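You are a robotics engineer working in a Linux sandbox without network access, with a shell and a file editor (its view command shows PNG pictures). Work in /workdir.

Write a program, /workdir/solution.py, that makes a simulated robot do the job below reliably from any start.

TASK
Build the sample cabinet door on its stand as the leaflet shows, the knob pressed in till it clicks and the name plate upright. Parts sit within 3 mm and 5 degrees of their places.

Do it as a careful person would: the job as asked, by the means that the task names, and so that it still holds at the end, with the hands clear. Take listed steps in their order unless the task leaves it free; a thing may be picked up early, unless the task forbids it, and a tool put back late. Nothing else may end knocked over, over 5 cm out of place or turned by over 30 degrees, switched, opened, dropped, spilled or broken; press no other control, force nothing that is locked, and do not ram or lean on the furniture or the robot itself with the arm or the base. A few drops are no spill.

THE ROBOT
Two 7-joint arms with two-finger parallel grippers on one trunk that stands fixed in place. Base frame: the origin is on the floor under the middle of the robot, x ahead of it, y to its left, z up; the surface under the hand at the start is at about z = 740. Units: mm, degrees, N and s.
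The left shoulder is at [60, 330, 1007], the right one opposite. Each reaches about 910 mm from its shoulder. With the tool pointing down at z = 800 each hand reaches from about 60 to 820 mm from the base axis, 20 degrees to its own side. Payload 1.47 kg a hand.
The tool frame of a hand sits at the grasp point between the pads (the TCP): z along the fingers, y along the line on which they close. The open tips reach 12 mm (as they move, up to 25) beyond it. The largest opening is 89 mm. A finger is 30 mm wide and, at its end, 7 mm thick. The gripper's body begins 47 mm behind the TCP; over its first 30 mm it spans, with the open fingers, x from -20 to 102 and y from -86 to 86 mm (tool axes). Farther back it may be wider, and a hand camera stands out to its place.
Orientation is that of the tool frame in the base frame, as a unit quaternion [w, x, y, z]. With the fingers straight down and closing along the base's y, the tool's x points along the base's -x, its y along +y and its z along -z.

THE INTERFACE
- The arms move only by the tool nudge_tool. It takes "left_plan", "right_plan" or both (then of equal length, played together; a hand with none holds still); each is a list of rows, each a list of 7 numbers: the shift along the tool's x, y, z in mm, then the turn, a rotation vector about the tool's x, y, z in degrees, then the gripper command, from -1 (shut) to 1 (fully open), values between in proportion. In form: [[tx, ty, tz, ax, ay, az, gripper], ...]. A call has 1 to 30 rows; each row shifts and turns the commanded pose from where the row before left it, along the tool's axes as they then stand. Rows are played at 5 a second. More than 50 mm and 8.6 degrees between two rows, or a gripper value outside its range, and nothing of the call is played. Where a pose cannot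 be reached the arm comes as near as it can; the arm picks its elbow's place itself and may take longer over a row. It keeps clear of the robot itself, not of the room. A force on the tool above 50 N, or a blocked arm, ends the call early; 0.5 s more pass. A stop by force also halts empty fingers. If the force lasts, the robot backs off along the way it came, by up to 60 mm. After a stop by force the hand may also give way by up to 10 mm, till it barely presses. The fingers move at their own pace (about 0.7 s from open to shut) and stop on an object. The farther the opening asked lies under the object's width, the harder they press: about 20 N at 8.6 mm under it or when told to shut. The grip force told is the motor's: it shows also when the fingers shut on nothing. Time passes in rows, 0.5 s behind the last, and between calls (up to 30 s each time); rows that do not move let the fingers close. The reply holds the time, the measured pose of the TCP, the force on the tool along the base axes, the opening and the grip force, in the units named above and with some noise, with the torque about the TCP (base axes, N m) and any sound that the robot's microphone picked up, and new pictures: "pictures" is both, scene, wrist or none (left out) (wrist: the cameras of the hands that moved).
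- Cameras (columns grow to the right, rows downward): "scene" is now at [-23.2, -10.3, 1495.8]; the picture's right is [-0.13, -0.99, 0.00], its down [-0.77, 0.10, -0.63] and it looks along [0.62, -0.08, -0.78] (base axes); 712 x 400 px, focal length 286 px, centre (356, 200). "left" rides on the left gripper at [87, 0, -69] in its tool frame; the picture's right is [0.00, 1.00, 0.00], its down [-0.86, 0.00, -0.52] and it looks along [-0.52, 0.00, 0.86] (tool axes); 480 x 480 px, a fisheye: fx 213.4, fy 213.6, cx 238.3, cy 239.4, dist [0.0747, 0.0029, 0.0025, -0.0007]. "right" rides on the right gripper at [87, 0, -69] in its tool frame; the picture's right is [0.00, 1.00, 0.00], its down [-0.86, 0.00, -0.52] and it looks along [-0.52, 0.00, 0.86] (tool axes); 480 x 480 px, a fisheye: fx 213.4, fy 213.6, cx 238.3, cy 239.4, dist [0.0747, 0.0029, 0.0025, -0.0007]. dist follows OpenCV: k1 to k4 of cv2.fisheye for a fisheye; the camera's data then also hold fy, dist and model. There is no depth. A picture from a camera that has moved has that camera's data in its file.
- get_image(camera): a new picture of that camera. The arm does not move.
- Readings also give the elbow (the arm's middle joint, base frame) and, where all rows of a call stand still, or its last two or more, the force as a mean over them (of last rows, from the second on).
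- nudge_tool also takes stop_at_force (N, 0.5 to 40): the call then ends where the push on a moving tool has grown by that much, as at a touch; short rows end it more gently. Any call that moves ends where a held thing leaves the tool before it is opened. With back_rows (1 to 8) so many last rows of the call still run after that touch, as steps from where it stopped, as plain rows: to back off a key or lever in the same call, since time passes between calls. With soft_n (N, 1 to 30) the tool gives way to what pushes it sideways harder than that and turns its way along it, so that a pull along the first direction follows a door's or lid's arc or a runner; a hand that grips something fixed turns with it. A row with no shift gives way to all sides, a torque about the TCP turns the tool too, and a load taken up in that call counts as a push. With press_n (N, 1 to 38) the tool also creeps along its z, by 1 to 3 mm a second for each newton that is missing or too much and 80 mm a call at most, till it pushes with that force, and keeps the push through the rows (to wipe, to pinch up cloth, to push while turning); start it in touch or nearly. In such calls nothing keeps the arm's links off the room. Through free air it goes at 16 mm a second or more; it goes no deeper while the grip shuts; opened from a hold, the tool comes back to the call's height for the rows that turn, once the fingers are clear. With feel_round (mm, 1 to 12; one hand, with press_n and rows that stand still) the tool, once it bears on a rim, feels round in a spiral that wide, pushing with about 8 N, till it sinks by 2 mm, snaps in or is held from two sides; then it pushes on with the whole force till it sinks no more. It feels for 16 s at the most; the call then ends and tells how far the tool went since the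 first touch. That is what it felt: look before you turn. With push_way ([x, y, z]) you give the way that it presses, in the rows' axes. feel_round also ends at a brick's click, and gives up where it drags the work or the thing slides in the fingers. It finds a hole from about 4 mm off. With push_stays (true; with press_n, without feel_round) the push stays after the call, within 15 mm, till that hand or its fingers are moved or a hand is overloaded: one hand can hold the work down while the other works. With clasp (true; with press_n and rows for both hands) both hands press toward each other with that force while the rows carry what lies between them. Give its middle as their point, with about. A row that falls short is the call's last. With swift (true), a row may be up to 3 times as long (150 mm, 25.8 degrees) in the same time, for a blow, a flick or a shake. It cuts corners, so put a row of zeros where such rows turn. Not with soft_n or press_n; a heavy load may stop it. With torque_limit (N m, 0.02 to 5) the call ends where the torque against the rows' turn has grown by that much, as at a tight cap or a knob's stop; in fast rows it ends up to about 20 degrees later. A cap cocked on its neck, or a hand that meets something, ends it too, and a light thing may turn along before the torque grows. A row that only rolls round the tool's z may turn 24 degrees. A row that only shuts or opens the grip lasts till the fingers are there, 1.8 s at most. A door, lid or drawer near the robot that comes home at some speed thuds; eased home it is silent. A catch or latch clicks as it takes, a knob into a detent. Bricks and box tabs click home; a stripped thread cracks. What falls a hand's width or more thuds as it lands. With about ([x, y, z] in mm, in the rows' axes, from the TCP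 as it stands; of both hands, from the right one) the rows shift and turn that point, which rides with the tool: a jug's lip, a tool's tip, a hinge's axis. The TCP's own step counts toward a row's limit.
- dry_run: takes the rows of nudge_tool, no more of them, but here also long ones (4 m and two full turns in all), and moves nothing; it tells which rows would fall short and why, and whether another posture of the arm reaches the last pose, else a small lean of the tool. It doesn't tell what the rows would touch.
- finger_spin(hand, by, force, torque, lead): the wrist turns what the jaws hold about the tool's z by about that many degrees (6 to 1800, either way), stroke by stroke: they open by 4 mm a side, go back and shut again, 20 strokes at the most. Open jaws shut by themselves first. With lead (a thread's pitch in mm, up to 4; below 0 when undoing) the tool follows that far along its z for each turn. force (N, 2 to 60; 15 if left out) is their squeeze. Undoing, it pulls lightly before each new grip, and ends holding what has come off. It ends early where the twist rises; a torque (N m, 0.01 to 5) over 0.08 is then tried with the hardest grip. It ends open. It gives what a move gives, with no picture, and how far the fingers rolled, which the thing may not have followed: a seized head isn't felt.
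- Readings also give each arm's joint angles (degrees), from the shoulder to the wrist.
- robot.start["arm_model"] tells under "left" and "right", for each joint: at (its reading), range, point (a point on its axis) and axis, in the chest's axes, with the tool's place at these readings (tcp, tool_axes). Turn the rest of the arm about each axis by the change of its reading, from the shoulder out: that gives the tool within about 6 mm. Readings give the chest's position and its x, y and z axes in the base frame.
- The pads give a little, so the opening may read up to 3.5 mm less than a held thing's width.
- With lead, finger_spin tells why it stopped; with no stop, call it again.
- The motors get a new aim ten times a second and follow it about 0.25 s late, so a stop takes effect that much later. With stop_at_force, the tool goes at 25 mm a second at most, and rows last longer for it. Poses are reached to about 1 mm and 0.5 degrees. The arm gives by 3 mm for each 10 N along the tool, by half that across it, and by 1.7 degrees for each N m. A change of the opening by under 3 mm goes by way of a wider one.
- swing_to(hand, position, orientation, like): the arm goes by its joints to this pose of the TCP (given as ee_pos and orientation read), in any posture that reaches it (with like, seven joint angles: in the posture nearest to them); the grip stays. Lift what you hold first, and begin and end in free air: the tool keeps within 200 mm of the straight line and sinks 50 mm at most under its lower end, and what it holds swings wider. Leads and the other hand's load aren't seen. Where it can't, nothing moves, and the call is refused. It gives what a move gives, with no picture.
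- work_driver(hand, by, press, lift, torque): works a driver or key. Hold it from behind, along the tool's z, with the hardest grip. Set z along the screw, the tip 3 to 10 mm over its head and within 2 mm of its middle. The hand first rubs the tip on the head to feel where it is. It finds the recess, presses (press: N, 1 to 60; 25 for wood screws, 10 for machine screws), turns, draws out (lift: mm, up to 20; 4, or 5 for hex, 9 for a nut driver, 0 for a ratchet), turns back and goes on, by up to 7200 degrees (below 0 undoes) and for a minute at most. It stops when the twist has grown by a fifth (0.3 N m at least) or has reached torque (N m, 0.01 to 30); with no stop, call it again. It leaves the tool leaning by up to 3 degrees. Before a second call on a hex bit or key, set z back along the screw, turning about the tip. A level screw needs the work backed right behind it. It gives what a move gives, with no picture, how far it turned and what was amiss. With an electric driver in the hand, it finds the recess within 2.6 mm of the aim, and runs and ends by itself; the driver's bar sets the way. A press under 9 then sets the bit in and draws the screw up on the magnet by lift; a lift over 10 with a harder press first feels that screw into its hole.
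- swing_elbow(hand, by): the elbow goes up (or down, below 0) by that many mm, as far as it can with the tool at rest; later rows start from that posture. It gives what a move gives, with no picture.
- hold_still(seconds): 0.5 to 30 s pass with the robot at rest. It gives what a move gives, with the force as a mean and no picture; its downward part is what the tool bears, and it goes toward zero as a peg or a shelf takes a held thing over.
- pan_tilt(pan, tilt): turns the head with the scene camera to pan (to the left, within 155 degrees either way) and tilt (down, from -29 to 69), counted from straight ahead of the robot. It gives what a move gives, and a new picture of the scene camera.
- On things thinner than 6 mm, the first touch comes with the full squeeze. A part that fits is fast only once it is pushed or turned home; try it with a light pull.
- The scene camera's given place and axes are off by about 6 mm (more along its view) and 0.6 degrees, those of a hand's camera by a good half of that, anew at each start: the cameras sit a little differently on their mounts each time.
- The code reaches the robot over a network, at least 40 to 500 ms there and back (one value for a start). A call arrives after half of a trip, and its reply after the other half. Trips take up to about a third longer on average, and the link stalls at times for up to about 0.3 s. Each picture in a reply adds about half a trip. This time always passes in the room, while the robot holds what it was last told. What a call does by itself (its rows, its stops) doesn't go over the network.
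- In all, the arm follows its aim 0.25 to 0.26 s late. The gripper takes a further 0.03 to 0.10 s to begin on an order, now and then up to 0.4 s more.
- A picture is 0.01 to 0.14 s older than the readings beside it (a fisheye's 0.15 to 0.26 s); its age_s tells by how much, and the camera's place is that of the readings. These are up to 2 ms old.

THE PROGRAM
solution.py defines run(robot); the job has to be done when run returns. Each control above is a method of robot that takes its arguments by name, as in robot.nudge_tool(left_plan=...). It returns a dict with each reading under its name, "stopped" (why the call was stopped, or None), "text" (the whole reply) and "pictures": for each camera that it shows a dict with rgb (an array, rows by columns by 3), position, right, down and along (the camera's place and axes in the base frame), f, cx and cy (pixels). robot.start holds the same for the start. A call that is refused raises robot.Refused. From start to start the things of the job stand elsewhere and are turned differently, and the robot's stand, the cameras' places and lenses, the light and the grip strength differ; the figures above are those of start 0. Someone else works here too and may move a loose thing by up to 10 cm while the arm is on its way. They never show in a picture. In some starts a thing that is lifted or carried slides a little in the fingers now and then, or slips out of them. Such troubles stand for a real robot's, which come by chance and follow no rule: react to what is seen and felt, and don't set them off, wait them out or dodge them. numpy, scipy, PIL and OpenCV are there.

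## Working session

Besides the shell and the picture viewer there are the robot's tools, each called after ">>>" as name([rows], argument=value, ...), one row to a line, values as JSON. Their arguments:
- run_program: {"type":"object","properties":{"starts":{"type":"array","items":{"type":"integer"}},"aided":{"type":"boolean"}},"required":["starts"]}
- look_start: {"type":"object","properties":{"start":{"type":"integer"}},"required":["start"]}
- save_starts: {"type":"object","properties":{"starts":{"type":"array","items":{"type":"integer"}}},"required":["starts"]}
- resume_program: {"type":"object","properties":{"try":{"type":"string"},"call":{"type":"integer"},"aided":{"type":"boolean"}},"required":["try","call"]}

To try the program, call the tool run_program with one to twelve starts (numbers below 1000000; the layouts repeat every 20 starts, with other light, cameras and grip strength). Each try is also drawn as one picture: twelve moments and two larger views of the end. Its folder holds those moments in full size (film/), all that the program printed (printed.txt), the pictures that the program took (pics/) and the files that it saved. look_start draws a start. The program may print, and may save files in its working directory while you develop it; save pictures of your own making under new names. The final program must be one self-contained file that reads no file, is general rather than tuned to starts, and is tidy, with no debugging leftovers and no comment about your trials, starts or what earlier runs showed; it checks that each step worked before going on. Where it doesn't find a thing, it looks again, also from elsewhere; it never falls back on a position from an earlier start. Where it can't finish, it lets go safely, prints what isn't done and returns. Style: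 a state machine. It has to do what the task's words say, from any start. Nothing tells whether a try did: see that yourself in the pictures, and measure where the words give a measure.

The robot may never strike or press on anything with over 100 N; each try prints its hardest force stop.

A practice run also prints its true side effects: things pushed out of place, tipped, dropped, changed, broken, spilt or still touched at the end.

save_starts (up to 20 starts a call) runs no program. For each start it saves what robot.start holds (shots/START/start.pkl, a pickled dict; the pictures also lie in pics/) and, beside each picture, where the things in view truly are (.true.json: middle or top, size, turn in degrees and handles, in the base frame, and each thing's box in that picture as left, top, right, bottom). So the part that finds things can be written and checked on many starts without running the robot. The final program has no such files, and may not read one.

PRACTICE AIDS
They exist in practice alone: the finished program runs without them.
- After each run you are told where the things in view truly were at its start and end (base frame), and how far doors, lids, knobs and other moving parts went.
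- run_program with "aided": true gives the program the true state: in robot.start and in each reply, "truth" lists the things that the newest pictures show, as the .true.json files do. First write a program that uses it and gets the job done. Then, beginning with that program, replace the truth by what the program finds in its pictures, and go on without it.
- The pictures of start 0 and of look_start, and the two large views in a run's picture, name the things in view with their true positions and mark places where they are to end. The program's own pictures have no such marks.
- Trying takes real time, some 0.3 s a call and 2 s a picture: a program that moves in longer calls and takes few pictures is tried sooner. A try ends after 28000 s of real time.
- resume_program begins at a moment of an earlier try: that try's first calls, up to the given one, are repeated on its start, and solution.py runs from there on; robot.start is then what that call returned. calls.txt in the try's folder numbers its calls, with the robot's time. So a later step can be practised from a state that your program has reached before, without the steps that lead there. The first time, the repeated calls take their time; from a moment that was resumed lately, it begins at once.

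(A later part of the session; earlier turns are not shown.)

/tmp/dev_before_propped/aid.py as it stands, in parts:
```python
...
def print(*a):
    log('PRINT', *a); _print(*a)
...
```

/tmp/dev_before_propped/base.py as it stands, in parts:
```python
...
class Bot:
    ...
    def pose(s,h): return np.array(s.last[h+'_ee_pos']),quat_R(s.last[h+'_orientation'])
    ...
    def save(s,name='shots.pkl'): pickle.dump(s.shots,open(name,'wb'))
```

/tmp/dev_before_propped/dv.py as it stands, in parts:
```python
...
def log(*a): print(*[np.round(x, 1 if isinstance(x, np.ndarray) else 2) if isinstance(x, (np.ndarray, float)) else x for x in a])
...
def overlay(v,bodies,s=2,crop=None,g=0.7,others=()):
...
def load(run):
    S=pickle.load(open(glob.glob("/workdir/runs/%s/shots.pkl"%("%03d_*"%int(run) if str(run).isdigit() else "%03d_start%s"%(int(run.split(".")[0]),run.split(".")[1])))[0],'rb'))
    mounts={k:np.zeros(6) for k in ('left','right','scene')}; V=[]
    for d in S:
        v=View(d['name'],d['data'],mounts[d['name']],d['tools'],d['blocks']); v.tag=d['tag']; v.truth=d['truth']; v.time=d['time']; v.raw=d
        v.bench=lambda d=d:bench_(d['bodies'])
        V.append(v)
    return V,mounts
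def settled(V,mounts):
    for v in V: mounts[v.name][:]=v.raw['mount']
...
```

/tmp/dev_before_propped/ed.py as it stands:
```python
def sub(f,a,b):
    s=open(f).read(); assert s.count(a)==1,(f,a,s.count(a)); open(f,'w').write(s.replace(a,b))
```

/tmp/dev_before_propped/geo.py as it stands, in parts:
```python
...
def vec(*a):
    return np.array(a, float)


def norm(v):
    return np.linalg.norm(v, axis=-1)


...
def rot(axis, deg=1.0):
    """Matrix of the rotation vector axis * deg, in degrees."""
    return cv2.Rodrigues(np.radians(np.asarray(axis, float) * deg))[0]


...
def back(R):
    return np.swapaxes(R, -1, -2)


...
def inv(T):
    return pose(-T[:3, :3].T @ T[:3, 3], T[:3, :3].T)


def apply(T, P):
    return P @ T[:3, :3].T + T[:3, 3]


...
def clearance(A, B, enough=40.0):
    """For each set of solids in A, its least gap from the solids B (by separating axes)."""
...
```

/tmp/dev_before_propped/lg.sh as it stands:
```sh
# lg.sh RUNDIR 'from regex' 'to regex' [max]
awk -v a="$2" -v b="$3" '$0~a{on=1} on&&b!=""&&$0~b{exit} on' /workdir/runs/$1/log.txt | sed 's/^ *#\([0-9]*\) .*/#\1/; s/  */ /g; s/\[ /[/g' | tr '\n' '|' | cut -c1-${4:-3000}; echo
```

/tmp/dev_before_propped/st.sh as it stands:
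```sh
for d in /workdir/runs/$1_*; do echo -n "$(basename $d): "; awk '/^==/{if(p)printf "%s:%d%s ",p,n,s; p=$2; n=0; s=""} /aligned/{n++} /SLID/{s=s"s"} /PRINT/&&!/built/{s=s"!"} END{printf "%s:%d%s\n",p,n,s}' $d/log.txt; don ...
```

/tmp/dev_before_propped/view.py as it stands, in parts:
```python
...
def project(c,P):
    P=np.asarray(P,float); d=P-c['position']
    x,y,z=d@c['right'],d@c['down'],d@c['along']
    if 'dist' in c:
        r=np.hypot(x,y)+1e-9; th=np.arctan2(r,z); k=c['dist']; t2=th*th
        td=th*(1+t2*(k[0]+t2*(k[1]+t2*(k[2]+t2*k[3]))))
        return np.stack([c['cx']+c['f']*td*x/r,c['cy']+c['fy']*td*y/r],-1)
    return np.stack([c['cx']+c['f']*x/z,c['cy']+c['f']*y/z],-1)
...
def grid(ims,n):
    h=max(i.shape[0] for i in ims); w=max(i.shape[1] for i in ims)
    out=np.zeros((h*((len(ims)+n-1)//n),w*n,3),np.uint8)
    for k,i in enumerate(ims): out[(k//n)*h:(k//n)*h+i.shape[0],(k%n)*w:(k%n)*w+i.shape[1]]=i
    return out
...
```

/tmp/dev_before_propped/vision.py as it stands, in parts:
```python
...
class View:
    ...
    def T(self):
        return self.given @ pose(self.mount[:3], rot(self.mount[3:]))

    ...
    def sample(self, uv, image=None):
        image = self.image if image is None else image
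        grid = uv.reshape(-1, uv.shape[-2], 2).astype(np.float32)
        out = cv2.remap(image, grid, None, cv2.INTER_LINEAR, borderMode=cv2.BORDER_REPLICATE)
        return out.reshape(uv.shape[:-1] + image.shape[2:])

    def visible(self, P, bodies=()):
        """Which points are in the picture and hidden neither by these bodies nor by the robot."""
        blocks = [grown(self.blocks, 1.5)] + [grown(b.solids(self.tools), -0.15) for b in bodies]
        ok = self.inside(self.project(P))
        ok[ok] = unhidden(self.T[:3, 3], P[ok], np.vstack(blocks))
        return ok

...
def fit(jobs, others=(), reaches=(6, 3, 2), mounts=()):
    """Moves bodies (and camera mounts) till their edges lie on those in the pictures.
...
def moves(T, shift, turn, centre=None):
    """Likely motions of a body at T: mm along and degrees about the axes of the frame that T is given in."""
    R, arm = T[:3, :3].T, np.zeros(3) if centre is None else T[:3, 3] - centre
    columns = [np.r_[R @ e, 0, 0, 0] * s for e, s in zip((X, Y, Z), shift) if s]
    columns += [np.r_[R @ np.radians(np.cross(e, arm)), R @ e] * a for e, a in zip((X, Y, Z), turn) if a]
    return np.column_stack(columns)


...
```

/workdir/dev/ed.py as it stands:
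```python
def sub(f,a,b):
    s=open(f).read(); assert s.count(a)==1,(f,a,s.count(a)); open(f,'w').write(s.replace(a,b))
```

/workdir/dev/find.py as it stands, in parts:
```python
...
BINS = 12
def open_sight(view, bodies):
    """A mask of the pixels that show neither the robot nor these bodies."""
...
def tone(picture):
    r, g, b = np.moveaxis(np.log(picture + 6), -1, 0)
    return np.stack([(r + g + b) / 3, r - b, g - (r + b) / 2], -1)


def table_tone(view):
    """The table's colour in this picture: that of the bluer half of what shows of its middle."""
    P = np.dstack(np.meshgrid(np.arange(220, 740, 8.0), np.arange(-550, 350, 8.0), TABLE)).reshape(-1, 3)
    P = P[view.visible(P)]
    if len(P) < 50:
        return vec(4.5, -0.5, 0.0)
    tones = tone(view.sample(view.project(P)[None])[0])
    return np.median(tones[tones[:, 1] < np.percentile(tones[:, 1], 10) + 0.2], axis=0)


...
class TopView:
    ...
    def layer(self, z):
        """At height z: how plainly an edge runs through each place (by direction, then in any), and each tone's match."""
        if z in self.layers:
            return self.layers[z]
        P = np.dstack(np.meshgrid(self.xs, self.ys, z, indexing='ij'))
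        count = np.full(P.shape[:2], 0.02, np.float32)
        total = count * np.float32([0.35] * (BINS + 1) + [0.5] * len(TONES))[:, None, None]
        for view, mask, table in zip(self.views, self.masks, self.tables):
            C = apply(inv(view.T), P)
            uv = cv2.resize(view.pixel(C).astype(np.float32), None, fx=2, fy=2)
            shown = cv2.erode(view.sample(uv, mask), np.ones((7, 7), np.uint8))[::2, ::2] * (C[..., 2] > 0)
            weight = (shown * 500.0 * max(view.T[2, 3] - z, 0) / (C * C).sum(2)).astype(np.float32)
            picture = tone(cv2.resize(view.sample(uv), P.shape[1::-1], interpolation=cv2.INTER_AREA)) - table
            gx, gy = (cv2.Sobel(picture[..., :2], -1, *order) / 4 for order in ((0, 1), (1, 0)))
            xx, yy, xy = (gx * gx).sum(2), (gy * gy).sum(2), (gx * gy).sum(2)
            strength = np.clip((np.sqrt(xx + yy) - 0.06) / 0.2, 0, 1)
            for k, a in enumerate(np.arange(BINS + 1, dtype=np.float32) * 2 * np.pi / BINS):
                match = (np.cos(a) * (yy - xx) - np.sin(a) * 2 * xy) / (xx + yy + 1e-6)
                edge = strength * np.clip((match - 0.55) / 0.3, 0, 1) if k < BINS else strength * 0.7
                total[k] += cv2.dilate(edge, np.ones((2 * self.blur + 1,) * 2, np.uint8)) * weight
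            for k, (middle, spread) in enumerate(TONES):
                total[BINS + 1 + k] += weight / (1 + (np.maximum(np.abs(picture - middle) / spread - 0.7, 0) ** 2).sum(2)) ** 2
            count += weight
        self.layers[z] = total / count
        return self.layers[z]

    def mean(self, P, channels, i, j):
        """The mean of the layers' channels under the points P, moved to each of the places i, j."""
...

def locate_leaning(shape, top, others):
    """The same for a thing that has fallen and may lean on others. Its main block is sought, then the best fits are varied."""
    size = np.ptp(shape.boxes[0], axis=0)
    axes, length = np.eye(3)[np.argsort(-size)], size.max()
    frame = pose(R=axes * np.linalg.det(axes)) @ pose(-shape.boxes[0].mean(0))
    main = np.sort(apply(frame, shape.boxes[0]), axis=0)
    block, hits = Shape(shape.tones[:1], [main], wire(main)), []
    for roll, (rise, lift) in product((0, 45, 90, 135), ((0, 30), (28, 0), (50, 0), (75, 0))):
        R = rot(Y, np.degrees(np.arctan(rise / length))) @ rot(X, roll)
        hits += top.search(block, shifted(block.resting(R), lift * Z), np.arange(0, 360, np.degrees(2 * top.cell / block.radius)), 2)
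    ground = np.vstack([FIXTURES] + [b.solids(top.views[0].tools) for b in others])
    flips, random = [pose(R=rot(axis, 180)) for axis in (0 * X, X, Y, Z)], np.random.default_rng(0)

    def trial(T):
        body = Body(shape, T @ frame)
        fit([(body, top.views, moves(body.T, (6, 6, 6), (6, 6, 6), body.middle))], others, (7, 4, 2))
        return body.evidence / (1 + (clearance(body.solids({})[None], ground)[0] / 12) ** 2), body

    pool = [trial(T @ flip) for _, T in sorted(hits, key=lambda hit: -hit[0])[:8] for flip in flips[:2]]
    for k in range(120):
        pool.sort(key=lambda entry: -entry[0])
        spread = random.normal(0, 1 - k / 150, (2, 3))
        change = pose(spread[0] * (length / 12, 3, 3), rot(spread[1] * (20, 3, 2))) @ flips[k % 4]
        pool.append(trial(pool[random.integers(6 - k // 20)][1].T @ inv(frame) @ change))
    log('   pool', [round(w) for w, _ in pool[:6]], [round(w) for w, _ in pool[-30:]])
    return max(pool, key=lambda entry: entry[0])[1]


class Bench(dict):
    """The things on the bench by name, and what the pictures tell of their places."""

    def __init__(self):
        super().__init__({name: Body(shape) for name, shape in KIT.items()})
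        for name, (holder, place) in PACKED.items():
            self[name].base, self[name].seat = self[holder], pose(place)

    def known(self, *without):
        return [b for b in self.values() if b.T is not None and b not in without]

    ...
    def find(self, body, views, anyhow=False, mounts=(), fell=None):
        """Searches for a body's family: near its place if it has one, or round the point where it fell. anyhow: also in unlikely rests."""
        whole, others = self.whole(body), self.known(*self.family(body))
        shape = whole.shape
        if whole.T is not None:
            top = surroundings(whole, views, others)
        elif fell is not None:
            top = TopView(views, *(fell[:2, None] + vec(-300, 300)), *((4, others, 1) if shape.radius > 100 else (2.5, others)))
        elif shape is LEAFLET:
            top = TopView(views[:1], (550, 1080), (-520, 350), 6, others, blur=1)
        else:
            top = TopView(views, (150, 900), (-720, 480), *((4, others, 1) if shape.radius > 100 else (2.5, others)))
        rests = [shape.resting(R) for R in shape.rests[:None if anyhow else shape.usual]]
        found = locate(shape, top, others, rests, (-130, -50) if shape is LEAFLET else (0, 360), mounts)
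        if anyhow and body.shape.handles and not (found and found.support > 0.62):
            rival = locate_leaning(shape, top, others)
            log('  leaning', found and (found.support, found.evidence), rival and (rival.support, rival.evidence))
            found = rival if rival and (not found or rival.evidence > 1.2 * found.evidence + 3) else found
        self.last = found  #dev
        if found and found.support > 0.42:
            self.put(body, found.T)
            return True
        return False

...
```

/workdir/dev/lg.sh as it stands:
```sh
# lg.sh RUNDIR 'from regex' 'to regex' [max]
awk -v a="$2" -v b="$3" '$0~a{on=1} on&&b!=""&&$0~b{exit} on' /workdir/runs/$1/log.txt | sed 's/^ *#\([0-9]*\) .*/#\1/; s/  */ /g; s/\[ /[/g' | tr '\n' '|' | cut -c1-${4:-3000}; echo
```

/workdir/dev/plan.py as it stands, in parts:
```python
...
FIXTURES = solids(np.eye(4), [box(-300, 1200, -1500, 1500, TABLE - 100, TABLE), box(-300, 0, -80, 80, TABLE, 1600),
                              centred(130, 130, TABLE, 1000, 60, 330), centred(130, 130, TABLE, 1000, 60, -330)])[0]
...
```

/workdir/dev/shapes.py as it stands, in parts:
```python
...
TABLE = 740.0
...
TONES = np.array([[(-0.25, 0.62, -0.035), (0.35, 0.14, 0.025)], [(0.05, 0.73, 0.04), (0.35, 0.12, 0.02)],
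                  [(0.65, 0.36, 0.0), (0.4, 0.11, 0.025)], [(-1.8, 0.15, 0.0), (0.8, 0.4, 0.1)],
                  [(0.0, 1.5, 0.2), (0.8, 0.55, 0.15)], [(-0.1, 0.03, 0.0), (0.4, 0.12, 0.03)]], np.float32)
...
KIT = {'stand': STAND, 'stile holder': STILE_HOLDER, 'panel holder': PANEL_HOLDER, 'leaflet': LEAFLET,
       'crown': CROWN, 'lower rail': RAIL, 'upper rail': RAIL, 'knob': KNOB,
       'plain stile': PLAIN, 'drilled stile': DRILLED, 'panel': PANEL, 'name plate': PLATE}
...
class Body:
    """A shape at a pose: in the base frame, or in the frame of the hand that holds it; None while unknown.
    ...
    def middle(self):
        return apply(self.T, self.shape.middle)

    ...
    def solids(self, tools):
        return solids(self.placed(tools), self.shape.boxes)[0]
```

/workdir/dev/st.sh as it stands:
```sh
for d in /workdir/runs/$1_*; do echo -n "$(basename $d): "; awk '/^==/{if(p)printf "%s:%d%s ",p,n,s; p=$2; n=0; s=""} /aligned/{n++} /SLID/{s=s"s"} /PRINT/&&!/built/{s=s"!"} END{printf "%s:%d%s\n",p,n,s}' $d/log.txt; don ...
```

View /workdir/runs/032_start11/film.png

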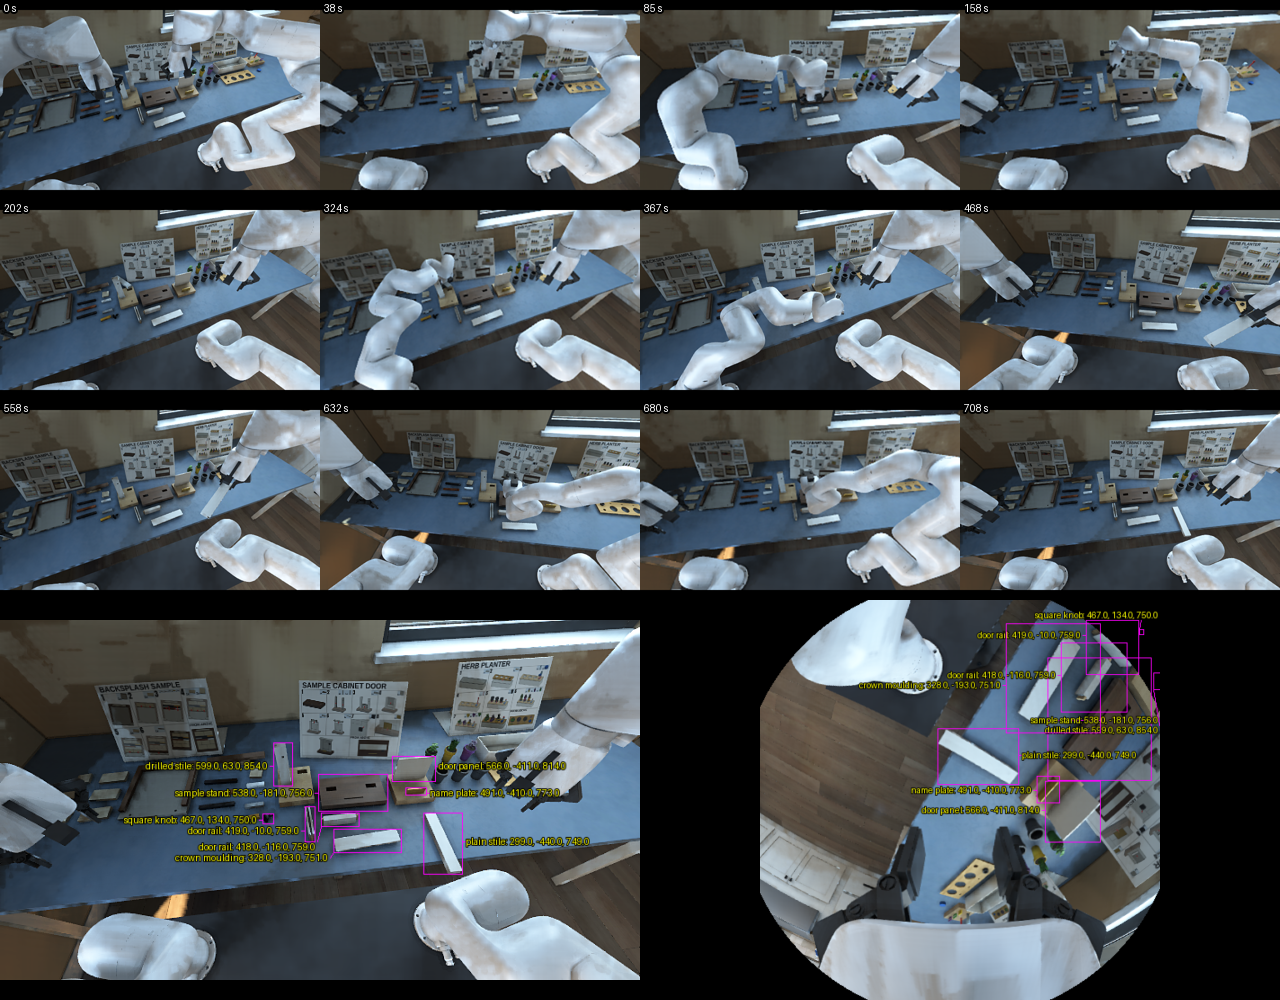

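```bash
cd /workdir/dev; f(){ sh lg.sh $1 "$2" '' 30000 | sed 's/pool \[[^|]*|//g; s/np.float64//g; s/\(\.[0-9][0-9]\)[0-9]*/\1/g; s/survey \[[^|]*|/survey|/g; s/aligned[^|]*| entered[^|]*|/p/g' | cut -c1-5000; }; f 032_start2 'DROP'; echo;  f 032_start3 'DROP'
```

```text
DROP plain stile [502.6 -12.3 1015.2]|PRINT plain stile: the left hand lost its load|#17|#18| sits 1.75 0.23 0.21 246.27|#19|#20|#21|#22|#23|#24|  leaning None ((0.44), (16.36))|survey|#25|#26|  leaning None ((0.48), (17.94))|== plain stile left 19 5.94 lean [48.8 46.6] 0 0 fence 0 t 293.1|#27| unseen 0.22 190.7|PRINT plain stile: the part is not where it was|#28|#29|#30|#31|#32|#33|#34|#35|#36|  leaning None ((0.40), (4.06))|survey plain stile [-2.4 -4.3 1.3 0.1 0.1 -0. ] [-1.2 -3.6 5.2 -0.1 0.5 -0. ] [2.4 -1.4 2.1 -0.5 -0.1 -0.7]|PRINT plain stile: the part is not to be seen|#37|#38| sits 2.1 0.31 0.2 246.39|#39|#40|#41|#42|#43|#44|#45|  leaning ((0.49), (12.38)) ((0.73), (68.29))|survey|== plain stile right 38 12.92 lean [53.1 60. ] 0.0 22 fence 2 t 526.9|#46| seen 3.83 1.42 0.38 117.19| touch [0.5, -0.1, 3.4] [-44.4 16. 37.7]|PRINT plain stile: the fingers met something|#47|#48|#49|#50|#51|#52|  leaning None ((0.49), (36.07))|survey|#53|#54|  leaning ((0.42), (4.07)) ((0.51), (19.15))|== plain stile left 19 23.52 lean [61.4 30. ] 0.0 22 fence 0 t 635.6|#55| unseen 0.14 192.03|PRINT plain stile: the part is not where it was|#56|#57|#58|#59|#60|#61|#62|#63|#64|  leaning None ((0.64), (68.50))|survey|PRINT plain stile: no grasp serves|#65|#66|#67|#68|#69|#70|#71|  leaning ((0.44), (4.97)) ((0.68), (62.44))|survey|== plain stile right 38 13.95 lean [49. 53.3] 0 0 fence 2 t 882.4|#72| unseen 0.27 120.47|PRINT plain stile: the part is not where it was|#73|#74|#75|#76|#77|#78|  leaning None ((0.57), (52.06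))|survey|#79|#80|  leaning None ((0.69), (70.59))|PRINT plain stile: no grasp serves|#81|#82|#83|#84|#85|#86|#87|  leaning None ((0.64), (66.32))|survey|PRINT plain stile: no grasp serves|PRINT Not done: plain stile, drilled stile|


DROP plain stile [568.1 22.4 993.2]|PRINT plain stile: the left hand lost its load|#17|#18|#19|#20|#21|#22|  leaning None ((0.35), (-11.27))|survey plain stile [2.3 0.1 -0.6 0. 0.1 0.1] [1.9 -1.4 -5.6 -0.6 0.4 -0.2] [2.8 0.8 3.4 -0.2 0.1 -0. ]|PRINT plain stile: the part is not to be seen|#23|#24|#25|#26|#27|#28|#29|survey|#30|#31|== plain stile right 19 4.19 lean [15. 15.] 0.0 22 fence 2 t 321.6|#32| seen 0.78 0.02 0.82 68.14|#33| seen 0.37 0.73 0.61 106.93| free [0.29, 0.1, -0.05]| grip 19.1 27.8|#34|#35| held [-0.3 0.4 -0.1] [0.2 0.4 0.1] 0.82 116.41 116.41 |#36|#37| held [-0.1 0.1 -0.3] [0.2 0.5 -0.1] 0.85 119.97 119.97 | door [0.5 -0.1] 0.08 0.65 94.28|#38|#39| held [-0. 0.3 -0.3] [0.3 0.4 0.2] 0.78 107.39 107.39 | door [-0. 0.1] 0.05 0.65 93.12| p p#40|#41| held [0.3 0.7 -0.2] [0.2 0.1 0.2] 0.83 116.34 116.34 | p p p p p p#42|#43| held [0.1 0.4 -0.3] [0.2 0.3 0.1] 0.8 110.12 110.12 | p p p p p p#44|#45| held [-0.2 0.4 -0. ] [0.2 0.1 0.2] 0.84 114.57 114.57 | p p p p p pPRINT plain stile: the part does not go in|#46|#47| held [0.1 0.3 -0.3] [0.3 0.2 0.1] 0.82 115.89 115.89 | door [-0.5 -0. ] -0.12 0.68 98.16|#48|#49| held [-0.1 0.3 -0.4] [0.3 0.3 0.1] 0.79 109.35 109.35 | door [0.6 -0.2] 0.04 0.64 88.62| p p#50|#51| held [-0.2 0.1 -0. ] [0.2 0.1 0. ] 0.79 107.98 107.98 | p on [0.5 -0.2 0.1] [0.3, -0.5, -0.4]| pressed [0.3 0.1 -0.1] [-1.4, 0.1, 11.4]|#52| sits 1.08 0.27 0.85 68.16|== drilled stile right 19 7.31 lean [30. 30.] 0.0 22 fence 2 t 553.6|#53| seen 0.37 0.31 0.77 131.84|#54| seen 0.95 1.06 0.66 163.2| free [0.09, -0.08, 0.01]|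 grip 19.0 28.4|#55|#56| held [0.9 0.3 0.2] [0.3 0.5 0. ] 0.69 71.28 71.28 |DROP drilled stile [631.7 -55.1 1031.4]|PRINT drilled stile: the right hand lost its load|#57|#58|#59|#60|#61|#62|#63|  leaning None ((0.42), (10.28))|survey|#64|#65|  leaning None ((0.46), (10.17))|PRINT drilled stile: no grasp serves|#66|#67|#68|#69|#70|#71|#72|  leaning None ((0.49), (29.50))|survey|#73|#74|  leaning None ((0.48), (19.46))|PRINT drilled stile: no grasp serves|#75|#76|#77|#78|#79|#80|#81|#82|#83|  leaning None ((0.47), (3.69))|survey|== drilled stile right 19 14.69 lean [30. 77.] 0 0 fence 2 t 920.4|#84| unseen 0.13 108.63|PRINT drilled stile: the part is not where it was|#85|#86|#87|#88|#89|#90|#91|  leaning None ((0.45), (30.50))|survey|#92|#93|  leaning None ((0.48), (17.40))|== drilled stile left 38 9.59 lean [48.8 52.5] 0 0 fence 2 t 1050.5|#94| seen 88.63 2.97 0.51 90.97|PRINT drilled stile: the part has been moved|#95|#96|#97|#98|#99|#100|#101|#102|  leaning None ((0.49), (40.19))|survey|#103|#104|  leaning None ((0.64), (19.41))|== drilled stile left 19 13.81 lean [67.8 15. ] 0.0 22 fence 0 t 1204.7|#105| unseen 0.05 71.44|PRINT drilled stile: the part is not where it was|#106|#107|#108|#109|#110|#111|#112|#113|#114|  leaning None ((0.57), (16.90))|survey|== drilled stile right 19 16.13 lean [37.6 60. ] 0 0 fence 2 t 1346.7|#115| unseen 0.22 93.13|PRINT drilled stile: the part is not where it was|#116|#117|#118|#119|#120|#121|#122|  leaning None ((0.45), (35.25))|survey|#123|#124|  leaning None ((0.53), (22.11))|PRINT drilled stile: no grasp serves|#125|#126|#127|#128|#129|#130|#131|#132|  leaning None ((0.30), (-17.88))|survey drilled stile [2.3 0.1 -0.6 0. 0.1 0.1] [1.9 -1.4 -5.6 -0.6 0.4 -0.2] [2.8 0.8 3.4 -0.2 0.1 -0. ]|PRINT drilled stile: the part is not to be seen|PRINT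 Not done: drilled stile|
```

```bash
cd /workdir/dev; cat kv.py sh.py t23.py truth.py
```

```text
# kv.py RUN k k k : raw crop and overlay round the knob (or $P)
from dv import *
run=sys.argv[1]; V,m=load(run); settled(V,m); ims=[]; name=os.environ.get('P','knob'); W=int(os.environ.get('W',110)); s=int(os.environ.get('S',2))
rows=[[],[]]
for k in map(int,sys.argv[2:]):
    v=V[k]; B=V[min(k+1,len(V)-1)].bench(); b=B[name]
    if b.T is None or b.hand!=v.bench()[name].hand: B=v.bench(); b=B[name]
    c=v.project(apply(b.placed(v.tools),b.shape.middle))
    x0,y0=[int(np.clip(c[i]-W/2,0,v.image.shape[1-i]-W))*s for i in (0,1)]
    for r,bs in zip(rows,([],[b])):
        im=overlay(v,bs,s,None,0.55,B.known())[y0:y0+W*s,x0:x0+W*s].copy(); cv2.putText(im,str(k),(4,14),0,0.45,(255,255,0)); r.append(im)
save('/workdir/v.png',grid(rows[0]+rows[1],len(rows[0])))
from dv import *
run=sys.argv[1]; V,m=load(run); ims=[]; crop=int(os.environ.get('CROP',0)); s=float(os.environ.get('S',1))
for a in sys.argv[2:]:
    k,*names=a.split(':'); k=int(k); v=V[k]; settled(V,m); B=V[min(k+1,len(V)-1)].bench()
    bs=[b for n,b in B.items() if b.T is not None and any(x in n for x in names)]
    im=overlay(v,bs,s,crop or None,others=B.known()) if bs else overlay(v,[],s)
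    cv2.putText(im,str(k),(4,16),0,0.5,(255,255,0)); ims.append(im)
save('/workdir/v.png',grid(ims,int(os.environ.get('C',3))))
# t23.py RUN 'name' : search for a fallen part in the first survey after the drop, then in the next close-ups
from dv import *
TN={'lower rail':'door rail','upper rail':'door rail','panel':'door panel','crown':'crown moulding','knob':'square knob'}
run,name=sys.argv[1:3]; V,m=load(run); settled(V,m)
k0=next(k for k,v in enumerate(V) if v.name=='scene' and 'overview' in v.tag and k>5 and v.bench()[name].T is None and (len(sys.argv)<4 or k>=int(sys.argv[3])))
k1=next(k for k in range(k0+1,len(V)+1) if k==len(V) or 'overview' not in V[k].tag or V[k].name=='scene')
B=V[k0].bench(); b=B[name]; tr=[t for v in V[k0:k1] for t in v.truth if t['name']==TN.get(name,name)]
ims=[]
def show(views):
    t=time.time(); ok=B.find(b,views,True,fell=vec(*tr[0]["centre"])+(90,60,0))
    print(run,len(views),'views',ok,ok and (b.middle.round(),np.degrees(np.arcsin(b.T[2,:3])).round(),round(b.last.support if 0 else B.last.support,2)),'%.0fs'%(time.time()-t),'truth',tr and min(((t['centre'],t['tilt'],t['foot_top_z']) for t in tr),key=lambda t:norm(vec(*t[0])-b.middle) if ok else 0))
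    if ok:
        for v in sorted(views,key=lambda v:norm(v.T[:3,3]-b.middle)+2*norm(v.project(b.middle)-v.centre*(1,.8)))[:2]: ims.append(overlay(v,[b],2,330,0.7,B.known(b)))
show(V[k0:k1])
k2=[k for k in range(k1,min(len(V),k1+2)) if 'close_ups' in V[k].tag]
if k2 and b.T is not None: show([V[k] for k in k2])
if ims: save('/tmp/t23_%s.png'%run,grid(ims,4))
def true_bodies(things):
    B={}; th={}
    for t in things:
        n=t['name']
        if n=='door rail': n='upper rail' if t['tilt']>90 else 'lower rail'
        th[n]=t
    def at(t,shape,tilt=0):
        R=rot(Z,t['yaw'])@rot(X,tilt); return Body(shape,pose(vec(*t['centre'])-R@shape.middle,R))
    for n,k,sh in (('sample stand','stand',STAND),('stile holder','stile holder',STILE_HOLDER),('panel holder','panel holder',PANEL_HOLDER),('plain stile','plain stile',PLAIN),('drilled stile','drilled stile',DRILLED),
                   ('lower rail','lower rail',RAIL),('door panel','panel',PANEL),('crown moulding','crown',CROWN),('name plate','name plate',PLATE)):
        if n in th: B[k]=at(th[n],sh)
    if 'upper rail' in th: B['upper rail']=at(th['upper rail'],RAIL,180)
    if 'square knob' in th: B['knob']=at(th['square knob'],KNOB,th['square knob']['tilt'])
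    if 'panel holder' not in B and 'panel' in B: B['panel holder']=Body(PANEL_HOLDER,B['panel'].T@pose((0,-35,-8)))
    if 'panel' not in B and 'panel holder' in B: B['panel']=Body(PANEL,B['panel holder'].T@pose((0,35,8)))
    if 'name plate' not in B and 'panel holder' in B: B['name plate']=Body(PLATE,B['panel holder'].T@pose((0,-40,8)))
    if 'stile holder' in B:
        B.setdefault('plain stile',Body(PLAIN,B['stile holder'].T@pose((33,58.4,8)))); B.setdefault('drilled stile',Body(DRILLED,B['stile holder'].T@pose((-33,5,8))))
    if 'leaflet' in th:
        t=th['leaflet']; B['leaflet']=Body(LEAFLET,flat_pose(*t['centre'][:2],740,t['yaw'])@pose((0,-80,0),rot(X,-27)))
    return B
```

```bash
cd /workdir/dev; python3 - <<'E'
from dv import *
ims=[]
for run,ks in (('32.2',(17,18,20,38)),('32.3',(58,59,62,64,65,104))):
    V,m=load(run); settled(V,m)
    for k in ks:
        im=overlay(V[k],[],1); cv2.putText(im,'%s %d'%(run,k),(4,16),0,0.5,(255,255,0)); ims.append(im[:380,30:450])
    print(run,[ (t['name'],t['centre'],t['tilt'],t['yaw']) for t in V[ks[-1]].truth if 'stile' in t['name']])
save('/workdir/v.png',grid(ims,4))
E
```

```text
32.2 [('plain stile', [503.0, -17.0, 878.0], 90, -89.0), ('drilled stile', [532.0, 195.0, 854.0], 90, -96.0), ('stile holder', [523.0, 163.0, 755.0], 0, -96.0)]
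32.3 [('plain stile', [498.0, -55.0, 856.0], 92, -99.0), ('drilled stile', [571.0, -40.0, 835.0], 121, -96.0)]
```

View /workdir/v.png

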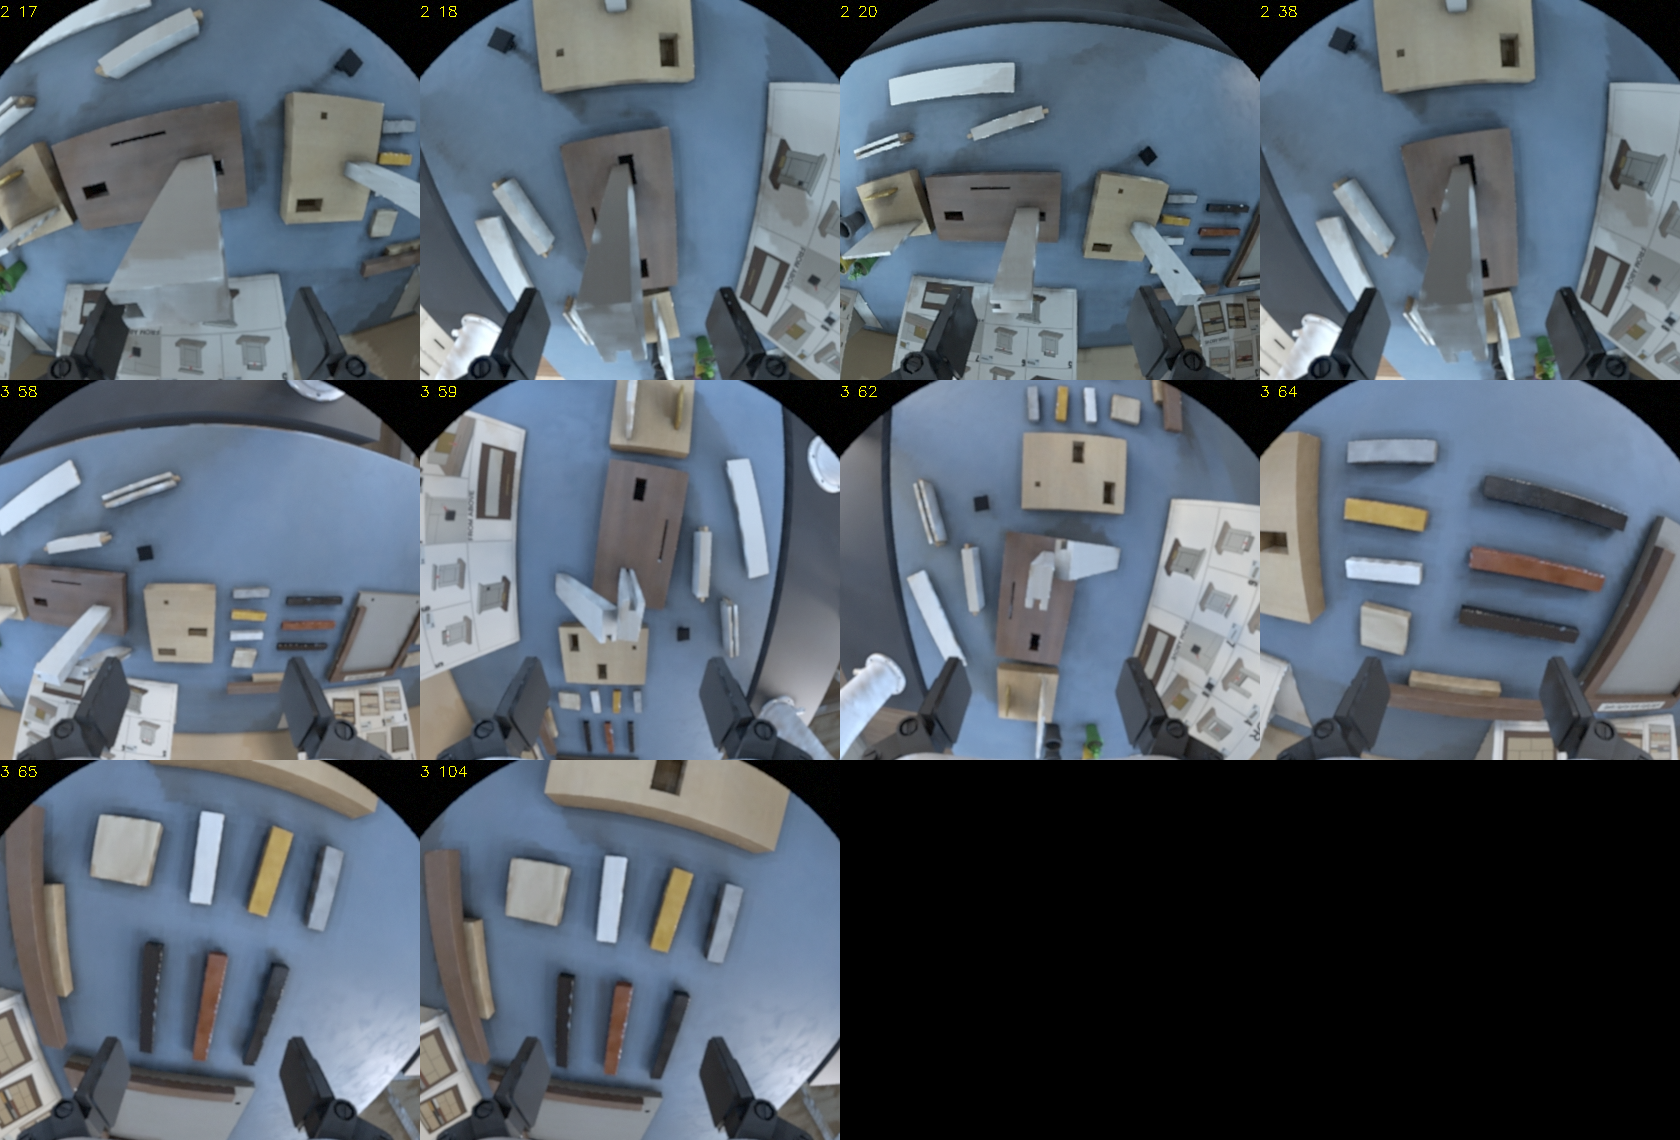

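```bash
cd /workdir/runs; for d in 0[12]*_* 030_*; do if grep -q 'lost its load' $d/printed.txt 2>/dev/null; then echo "== $d"; grep -B7 -A2 'lost its load' $d/log.txt | cut -c1-220; fi; done; for r in 020 021 022 023 024 026 028 030; do sh ../dev/st.sh $r; done 2>/dev/null
```

```text
== 023_start20
   sits 0.92 0.3 0.9 56.95
== lower rail right 19 7.36 lean [15. 15.] 91.57 190 fence 2 t 297.9
     #31 right 312.4
  seen 0.84 0.1 0.91 145.78
     #32 right 318.4
  seen 0.23 0.09 0.8 139.63
  grip 18.9 26.8
PRINT lower rail: the right hand lost its load
     #33 scene 333.1
     #34 left 341.9
== 024_start34
     #67 left 606.2
  seen 0.37 0.13 0.89 81.82
  grip 18.8 28.1
     #68 left 613.4
     #69 scene 614.6
  held [0.4 0.1 0. ] [ 0.1  0.4 -0.1] 0.89 64.26 64.26 
   ! swing_to 619.4 {'stopped': 'stopped (left hand): the held thing left the tool; the commanded pose is now the measured one', 'stopped (left hand)': 'the held thing left the tool; the commanded pose is now the measure
PRINT upper rail: the left hand lost its load
   ! swing_to 620.5 {'stopped': 'stopped (left hand): the held thing left the tool; the commanded pose is now the measured one', 'stopped (left hand)': 'the held thing left the tool; the commanded pose is now the measure
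PRINT upper rail: the left arm was stopped on its way
--
     #91 right 817.0
  seen 0.33 0.13 0.85 92.0
  grip 44.8 28.3
     #92 right 824.4
     #93 scene 825.6
  held [0.5 0.7 0.8] [-0.2 -0.3 -0.2] 0.9 74.21 74.21 
   ! swing_to 830.5 {'stopped': 'stopped (right hand): the held thing left the tool; the commanded pose is now the measured one', 'heard': 'thud', 'stopped (right hand)': 'the held thing left the tool; the commanded pose
PRINT crown: the right hand lost its load
     #94 scene 835.5
     #95 left 840.8
== 030_start54
     #73 left 797.5
  seen 1.04 0.29 0.71 65.81
  free [0.0, 0.05, 0.23]
  grip 25.9 28.2
     #74 left 807.8
  held [-0.3 -0.  -0.4] 0.67 [25, 25, 17]
   ! swing_to 818.0 {'stopped': 'stopped (left hand): the held thing left the tool; the commanded pose is now the measured one', 'heard': 'thud', 'stopped (left hand)': 'the held thing left the tool; the commanded pose i
PRINT knob: the left hand lost its load
     #75 scene 826.7
     #76 left 836.6
020_start12: plain:2s drilled:1 lower:1 panel:1 upper:1 crown:1!!!!!
020_start23: plain:1 drilled:29! lower:1 panel:1 upper:1 crown:1 knob:3 name:1s
020_start5: plain:1s drilled:2 lower:1 panel:1 upper:1s crown:1 knob:1 name:0!!!!!
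021_start5: :0!!!!!!!!
022_start14: 023_start20: plain:1 drilled:1 lower:0! lower:1 panel:1s upper:1s crown:1 knob:3s name:1s
023_start26: plain:1 drilled:1 lower:1 panel:1 upper:1 crown:1s knob:4s name:2
023_start32: plain:1s drilled:1 lower:1 panel:1 upper:1 crown:1 knob:0!!! knob:0! knob:0! knob:0! knob:0! knob:0! knob:0!!
023_start34: plain:1 drilled:1 lower:1s panel:1 upper:1ss crown:9s knob:0! knob:0! knob:0! knob:0! knob:0! knob:20ss! knob:40!!s!
024_start21: plain:3 drilled:3 lower:1 panel:1 upper:1 crown:1 knob:3 name:4
024_start32: plain:7s drilled:3 lower:1 panel:1 upper:1 crown:1 knob:0 knob:1s name:121!!!!!!
024_start34: plain:2 drilled:3 lower:1 panel:1 upper:0!! upper:1 crown:0! crown:1 knob:1 name:1s
024_start35: plain:3s drilled:1 lower:1 panel:1 upper:1 crown:0! crown:1s knob:1 name:3s
026_start27: knob:0 plain:1s drilled:2 lower:1 panel:1 upper:1 crown:0! crown:1 knob:2 name:1
026_start28: plain:2 drilled:2 lower:1 panel:1 upper:1 crown:1 knob:40ss!! knob:60s!s!! knob:1 name:1
026_start29: knob:0 plain:1 drilled:3 lower:1 panel:1s upper:1 crown:6s knob:2 name:1
026_start30: plain:1 drilled:2 lower:1 panel:1s upper:1 crown:1 knob:11 name:1
026_start33: plain:1 drilled:14 lower:1 panel:1 upper:1 crown:1 knob:2 name:1
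026_start36: knob:0 plain:3 drilled:3 lower:1 panel:1 upper:1s crown:2s knob:1s name:1
028_start22: plain:1 drilled:1 lower:1 panel:1s upper:1 crown:1s knob:1 name:1
028_start24: plain:8 drilled:1 lower:1 panel:1 upper:1 crown:1 knob:2 name:1s
028_start25: knob:0 plain:3ss drilled:1 lower:1 panel:2 upper:1 crown:1s knob:1 name:1
028_start31: plain:2 drilled:1 lower:1 panel:1 upper:1 crown:1 knob:20! knob:1 name:1
028_start37: plain:1 drilled:2 lower:1 panel:1s upper:1ss crown:1 knob:1 name:1s
028_start38: plain:3 drilled:1 lower:0! lower:0! lower:0! lower:0! lower:5!!!!!!
028_start39: plain:3 drilled:1 lower:1 panel:1 upper:1 crown:2 knob:0! knob:0! knob:0! knob:18! name:1s
028_start43: plain:5s drilled:1s lower:1 panel:1 upper:1 crown:1 knob:1 name:1
030_start40: plain:13 drilled:3 lower:1 panel:1 upper:1 crown:2 knob:1 name:1
030_start45: knob:0 plain:1s drilled:1 lower:1 panel:1 upper:1 crown:1s knob:1 name:1
030_start51: knob:0 plain:1 drilled:1 lower:1 panel:1 upper:1 crown:1 knob:1 name:1
030_start52: knob:0 plain:1s drilled:2 lower:1 panel:1 upper:1 crown:1 knob:1 name:1
030_start54: plain:3 drilled:2s lower:1 panel:1 upper:1 crown:1s knob:0! knob:1 name:1
030_start55: plain:129ss!!!!!! drilled:2 lower:1s panel:1 upper:1 crown:1s knob:3 name:1
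030_start58: plain:1 drilled:1 lower:1 panel:1 upper:1 crown:21! knob:1 name:1
030_start59: plain:1s drilled:2 lower:1 panel:1 upper:1 crown:1s knob:0! knob:1 name:1
```

```bash
cd /workdir/dev; cp find.py old/find_032.py; python3 - <<'E'
s=open('find.py').read()
a=s.index('def locate_leaning('); b=s.index('class Bench(dict):')
new='''def filled_with(colour, views, P, others):
    """For each of these points, how well all pictures agree that something of this colour is there."""
    total, count = np.zeros(len(P)), np.full(len(P), 0.7)
    for view in views:
        shown = view.visible(P, others)
        match = tone_match(tone(view.image) - table_tone(view), *(TONES[colour] * [[1], [1.4]]))
        telling = np.maximum(open_sight(view, [b for b in others if b.shape.tones[0] == colour]), 1 - match)
        match, telling = view.sample(view.project(P)[:, None], np.dstack([match, telling]).astype(np.float32))[:, 0].T
        total, count = total + shown * telling * match, count + shown * telling
    return (total / count) ** 2


def blobs(size, colour, views, near, others, random):
    """The poses, best first, at which a block of this size covers a lump of this colour and stands out from the air."""
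    cell, low = 5.0, vec(near[0] - 250, near[1] - 250, TABLE)
    grid = np.indices((100, 100, 56)).transpose(1, 2, 3, 0)
    P = low + cell * grid.reshape(-1, 3)
    volume = filled_with(colour, views, P, others)
    lattice = np.array(list(product(*[(np.arange(n) + 0.5) / n - 0.5 for n in np.ceil(size / 22).astype(int)])))
    inner = lattice * size
    outer = np.vstack([inner[np.abs(inner[:, k] - end) < 1] + (np.sign(way) * (size[k] / 2 + 12) - end) * axis
                       for k, axis in enumerate(np.eye(3)) for way, end in ((-1, inner[0, k]), (1, inner[-1, k]))])
    weights = np.r_[np.full(len(inner), 1 / len(inner)), np.full(len(outer), -0.7 / len(outer))]

    def worth(middles, turns):
        places = (middles[:, None] + np.vstack([inner, outer]) @ back(turns.as_matrix()) - low) / cell
        return ndimage.map_coordinates(volume.reshape(grid.shape[:3]), places.T, order=1).T @ weights

    odds = volume ** 3 + 1e-9
    middles, turns = P[random.choice(len(P), 40000, p=odds / odds.sum())], Rotation.random(40000, random)
    best = np.argsort(-worth(middles, turns))[:300]
    middles, turns = middles[best], turns[best]
    scores = worth(middles, turns)
    for spread in np.linspace(1, 0.15, 150):
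        moved = middles + turns.apply(random.normal(0, spread, (300, 3)) * (4 + size / 12))
        spun = turns * Rotation.from_rotvec(random.normal(0, spread, (300, 3)) * 12 / np.hypot(*(np.roll(size, k) for k in (1, 2))))
        new = worth(moved, spun)
        better = new > scores
        middles[better], turns[better], scores[better] = moved[better], spun[better], new[better]
    found = []
    for k in np.argsort(-scores):
        if all(norm(middles[k] - T[:3, 3]) > 25 for _, T in found):
            found.append((scores[k], pose(middles[k], turns[k].as_matrix())))
    return found


def locate_leaning(shape, views, near, others):
    """The same for a thing that has fallen near a point and may lean on others. The best fits to its lumps are varied."""
    size, random = np.ptp(shape.boxes[0], axis=0), np.random.default_rng(len(views))
    axes, length = np.eye(3)[np.argsort(-size)], size.max()
    frame = pose(R=axes * np.linalg.det(axes)) @ pose(-shape.boxes[0].mean(0))
    hits = blobs(axes @ size, shape.tones[0], views, near, others, random)[:4]
    log('   blobs', [(round(w, 2), T[:3, 3].round(), T[:3, 0].round(2)) for w, T in hits])
    ground = np.vstack([FIXTURES] + [b.solids(views[0].tools) for b in others])
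    flips = [pose(R=rot(axis, 180)) for axis in (0 * X, X, Y, Z)]

    def trial(share, T):
        body = Body(shape, T @ frame)
        fit([(body, views, moves(body.T, (6, 6, 6), (6, 6, 6), body.middle))], others, (7, 4, 2))
        return share * body.evidence / (1 + (clearance(body.solids({})[None], ground)[0] / 12) ** 2), share, body

    pool = [trial(share, T @ pose(R=rot(X, roll))) for share, T in hits for roll in range(0, 360, 45)]
    for k in range(100):
        pool.sort(key=lambda entry: -entry[0])
        spread = random.normal(0, 1 - k / 130, (2, 3))
        change = pose(spread[0] * (length / 12, 3, 3), rot(spread[1] * (20, 3, 2))) @ flips[k % 4]
        _, share, body = pool[random.integers(5 - k // 20)]
        pool.append(trial(share, body.T @ inv(frame) @ change))
    log('   pool', [round(w[0]) for w in pool[:6]])
    return max(pool, key=lambda entry: entry[0])[2]


'''
open('find.py','w').write(s[:a]+new+s[b:])
from ed import sub
sub('find.py','''def table_tone(view):''','''def tone_match(tones, middle, spread):
    return 1 / (1 + (np.maximum(np.abs(tones - middle) / spread - 0.7, 0) ** 2).sum(-1)) ** 2


def table_tone(view):''')
sub('find.py','''                total[BINS + 1 + k] += weight / (1 + (np.maximum(np.abs(picture - middle) / spread - 0.7, 0) ** 2).sum(2)) ** 2''','''                total[BINS + 1 + k] += weight * tone_match(picture, middle, spread)''')
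sub('find.py','''            rival = locate_leaning(shape, top, others)''','''            rival = locate_leaning(shape, views, (top.xs.mean(), top.ys.mean()), others)''')
sub('find.py','''view.sample(view.project(P)[:, None], np.dstack([match, telling]).astype(np.float32))[:, 0].T''','''view.sample(view.project(P).reshape(1000, -1, 2), np.dstack([match, telling]).astype(np.float32)).reshape(-1, 2).T''')
E
cat > t25.py <<'E'
# t25.py RUN:name[:k0] ... : blob search only, in the first survey after a drop
from dv import *
TN={'lower rail':'door rail','upper rail':'door rail','panel':'door panel','crown':'crown moulding','knob':'square knob'}
def case(a):
    run,name,*r=a.split(':'); name=[k for k in KIT if k.startswith(name) and 'holder' not in k][0]; V,m=load(run); settled(V,m)
    k0=next(k for k,v in enumerate(V) if v.name=='scene' and 'overview' in v.tag and k>5 and v.bench()[name].T is None and (not r or k>=int(r[0])))
    k1=next(k for k in range(k0+1,len(V)+1) if k==len(V) or 'overview' not in V[k].tag or V[k].name=='scene')
    B=V[k0].bench(); tr=[t for v in V[k0:k1] for t in v.truth if t['name']==TN.get(name,name)]
    held=[v for v in V[:k0] if v.bench()[name].hand][-1]; p=held.tools[held.bench()[name].hand][:3,3]
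    tr=min(tr,key=lambda t:norm(vec(*t['centre'])-p)) if tr else None
    return V,k0,k1,B,B[name],tr
if __name__=='__main__':
  ims=[]
  for a in sys.argv[1:]:
    V,k0,k1,B,b,tr=case(a); views=V[k0:k1]; t=time.time(); near=vec(*tr['centre'])+(60,-50,0)
    if os.environ.get('FULL'):
        f=locate_leaning(b.shape,views,near,B.known(b))
        print(a,'truth',tr['centre'],tr['tilt'],'found',f.middle.round(),'%.2f %.0f'%(f.support,f.evidence),'%.0fs'%(time.time()-t),flush=True)
        for v in sorted(views,key=lambda v:norm(v.T[:3,3]-f.middle)+2*norm(v.project(f.middle)-v.centre*(1,.8)))[:2]: ims.append(overlay(v,[f],2,330,0.7,B.known(b)))
    else:
        size=np.sort(np.ptp(b.shape.boxes[0],axis=0))[::-1]
        h=blobs(size,b.shape.tones[0],views,near,B.known(b),np.random.default_rng(0))
        print(a,'truth',tr['centre'],tr['tilt'],[(round(w,2),round(norm(T[:3,3]-tr['centre']))) for w,T in h[:5]],'%.0fs'%(time.time()-t),flush=True)
  if ims: save(os.environ.get('OUT','/workdir/v.png'),grid(ims,4))
E
export OMP_NUM_THREADS=1; (python3 t25.py 31.2:plain 31.3:plain 31.5:plain 32.2:plain > /tmp/a.txt 2>&1 &); python3 t25.py 32.3:plain 32.3:drilled 32.5:plain 32.11:plain; sleep 10; cat /tmp/a.txt; grep -H DROP ../runs/031*/log.txt
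```

```text
32.3:plain truth [568.0, 14.0, 846.0] 90 [(np.float64(0.54), 10), (np.float64(0.48), 22), (np.float64(0.47), 49), (np.float64(0.31), 112), (np.float64(0.29), 86)] 37s
32.3:drilled truth [571.0, -40.0, 835.0] 121 [(np.float64(0.61), 5), (np.float64(0.49), 33)] 44s
32.5:plain truth [596.0, -85.0, 779.0] 164 [(np.float64(0.63), 8)] 32s
32.11:plain truth [761.0, 37.0, 766.0] 9 [(np.float64(0.62), 8)] 22s
Traceback (most recent call last):
  File "/workdir/dev/t25.py", line 15, in <module>
    V,k0,k1,B,b,tr=case(a); views=V[k0:k1]; t=time.time(); near=vec(*tr['centre'])+(60,-50,0)
                   ~~~~^^^
  File "/workdir/dev/t25.py", line 6, in case
    k0=next(k for k,v in enumerate(V) if v.name=='scene' and 'overview' in v.tag and k>5 and v.bench()[name].T is None and (not r or k>=int(r[0])))
StopIteration
../runs/031_start11/log.txt:DROP plain stile [ 547.9 -112.1  994.8] True
../runs/031_start11/log.txt:DROP drilled stile [ 546.4 -263.5  995.3] True
../runs/031_start2/log.txt:DROP plain stile [509.8  -2.2 996.5] True
../runs/031_start2/log.txt:DROP drilled stile [ 506.7 -151.4  995.5] True
../runs/031_start3/log.txt:DROP plain stile [505.1 -46.1 994.4] True
../runs/031_start5/log.txt:DROP plain stile [ 536.5 -191.8 1110.7] False
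```

```bash
cd /workdir/dev; export OMP_NUM_THREADS=1 FULL=1; (OUT=/tmp/o1.png python3 t25.py 31.2:drilled 31.3:plain 31.5:plain 32.2:plain > /tmp/a.txt 2>&1 &); OUT=/tmp/o2.png python3 t25.py 32.3:plain 32.3:drilled 32.5:plain 32.11:plain | sed 's/np.float64//g; s/array//g' | grep -v blobs; sleep 25; cat /tmp/a.txt| sed 's/np.float64//g; s/array//g' | grep -v blobs; python3 -c "
from PIL import Image
import numpy as np
Image.fromarray(np.vstack([np.array(Image.open(f)) for f in ('/tmp/o1.png','/tmp/o2.png')])).save('/workdir/v.png')"
```

```text
   pool [123, 123, 123, 123, 123, 123]
32.3:plain truth [568.0, 14.0, 846.0] 90 found [568.  15. 846.] 0.76 225 85s
   pool [115, 114, 114, 114, 114, 114]
32.3:drilled truth [571.0, -40.0, 835.0] 121 found [571. -40. 835.] 0.74 218 81s
   pool [239, 214, 213, 213, 213, 213]
32.5:plain truth [596.0, -85.0, 779.0] 164 found [596. -85. 778.] 0.82 383 59s
   pool [142, 142, 142, 142, 142, 142]
32.11:plain truth [761.0, 37.0, 766.0] 9 found [761.  37. 765.] 0.81 235 50s
   pool [139, 139, 139, 139, 139, 139]
31.2:drilled truth [412.0, -211.0, 772.0] 48 found [ 412. -210.  773.] 0.79 252 89s
   pool [139, 139, 139, 139, 139, 138]
31.3:plain truth [389.0, -68.0, 787.0] 177 found [389. -67. 786.] 0.72 263 81s
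   pool [268, 268, 268, 268, 268, 268]
31.5:plain truth [415.0, -215.0, 779.0] 94 found [ 414. -215.  778.] 0.86 471 68s
   pool [131, 131, 131, 131, 131, 131]
32.2:plain truth [503.0, -17.0, 878.0] 90 found [502. -16. 879.] 0.72 235 58s
```

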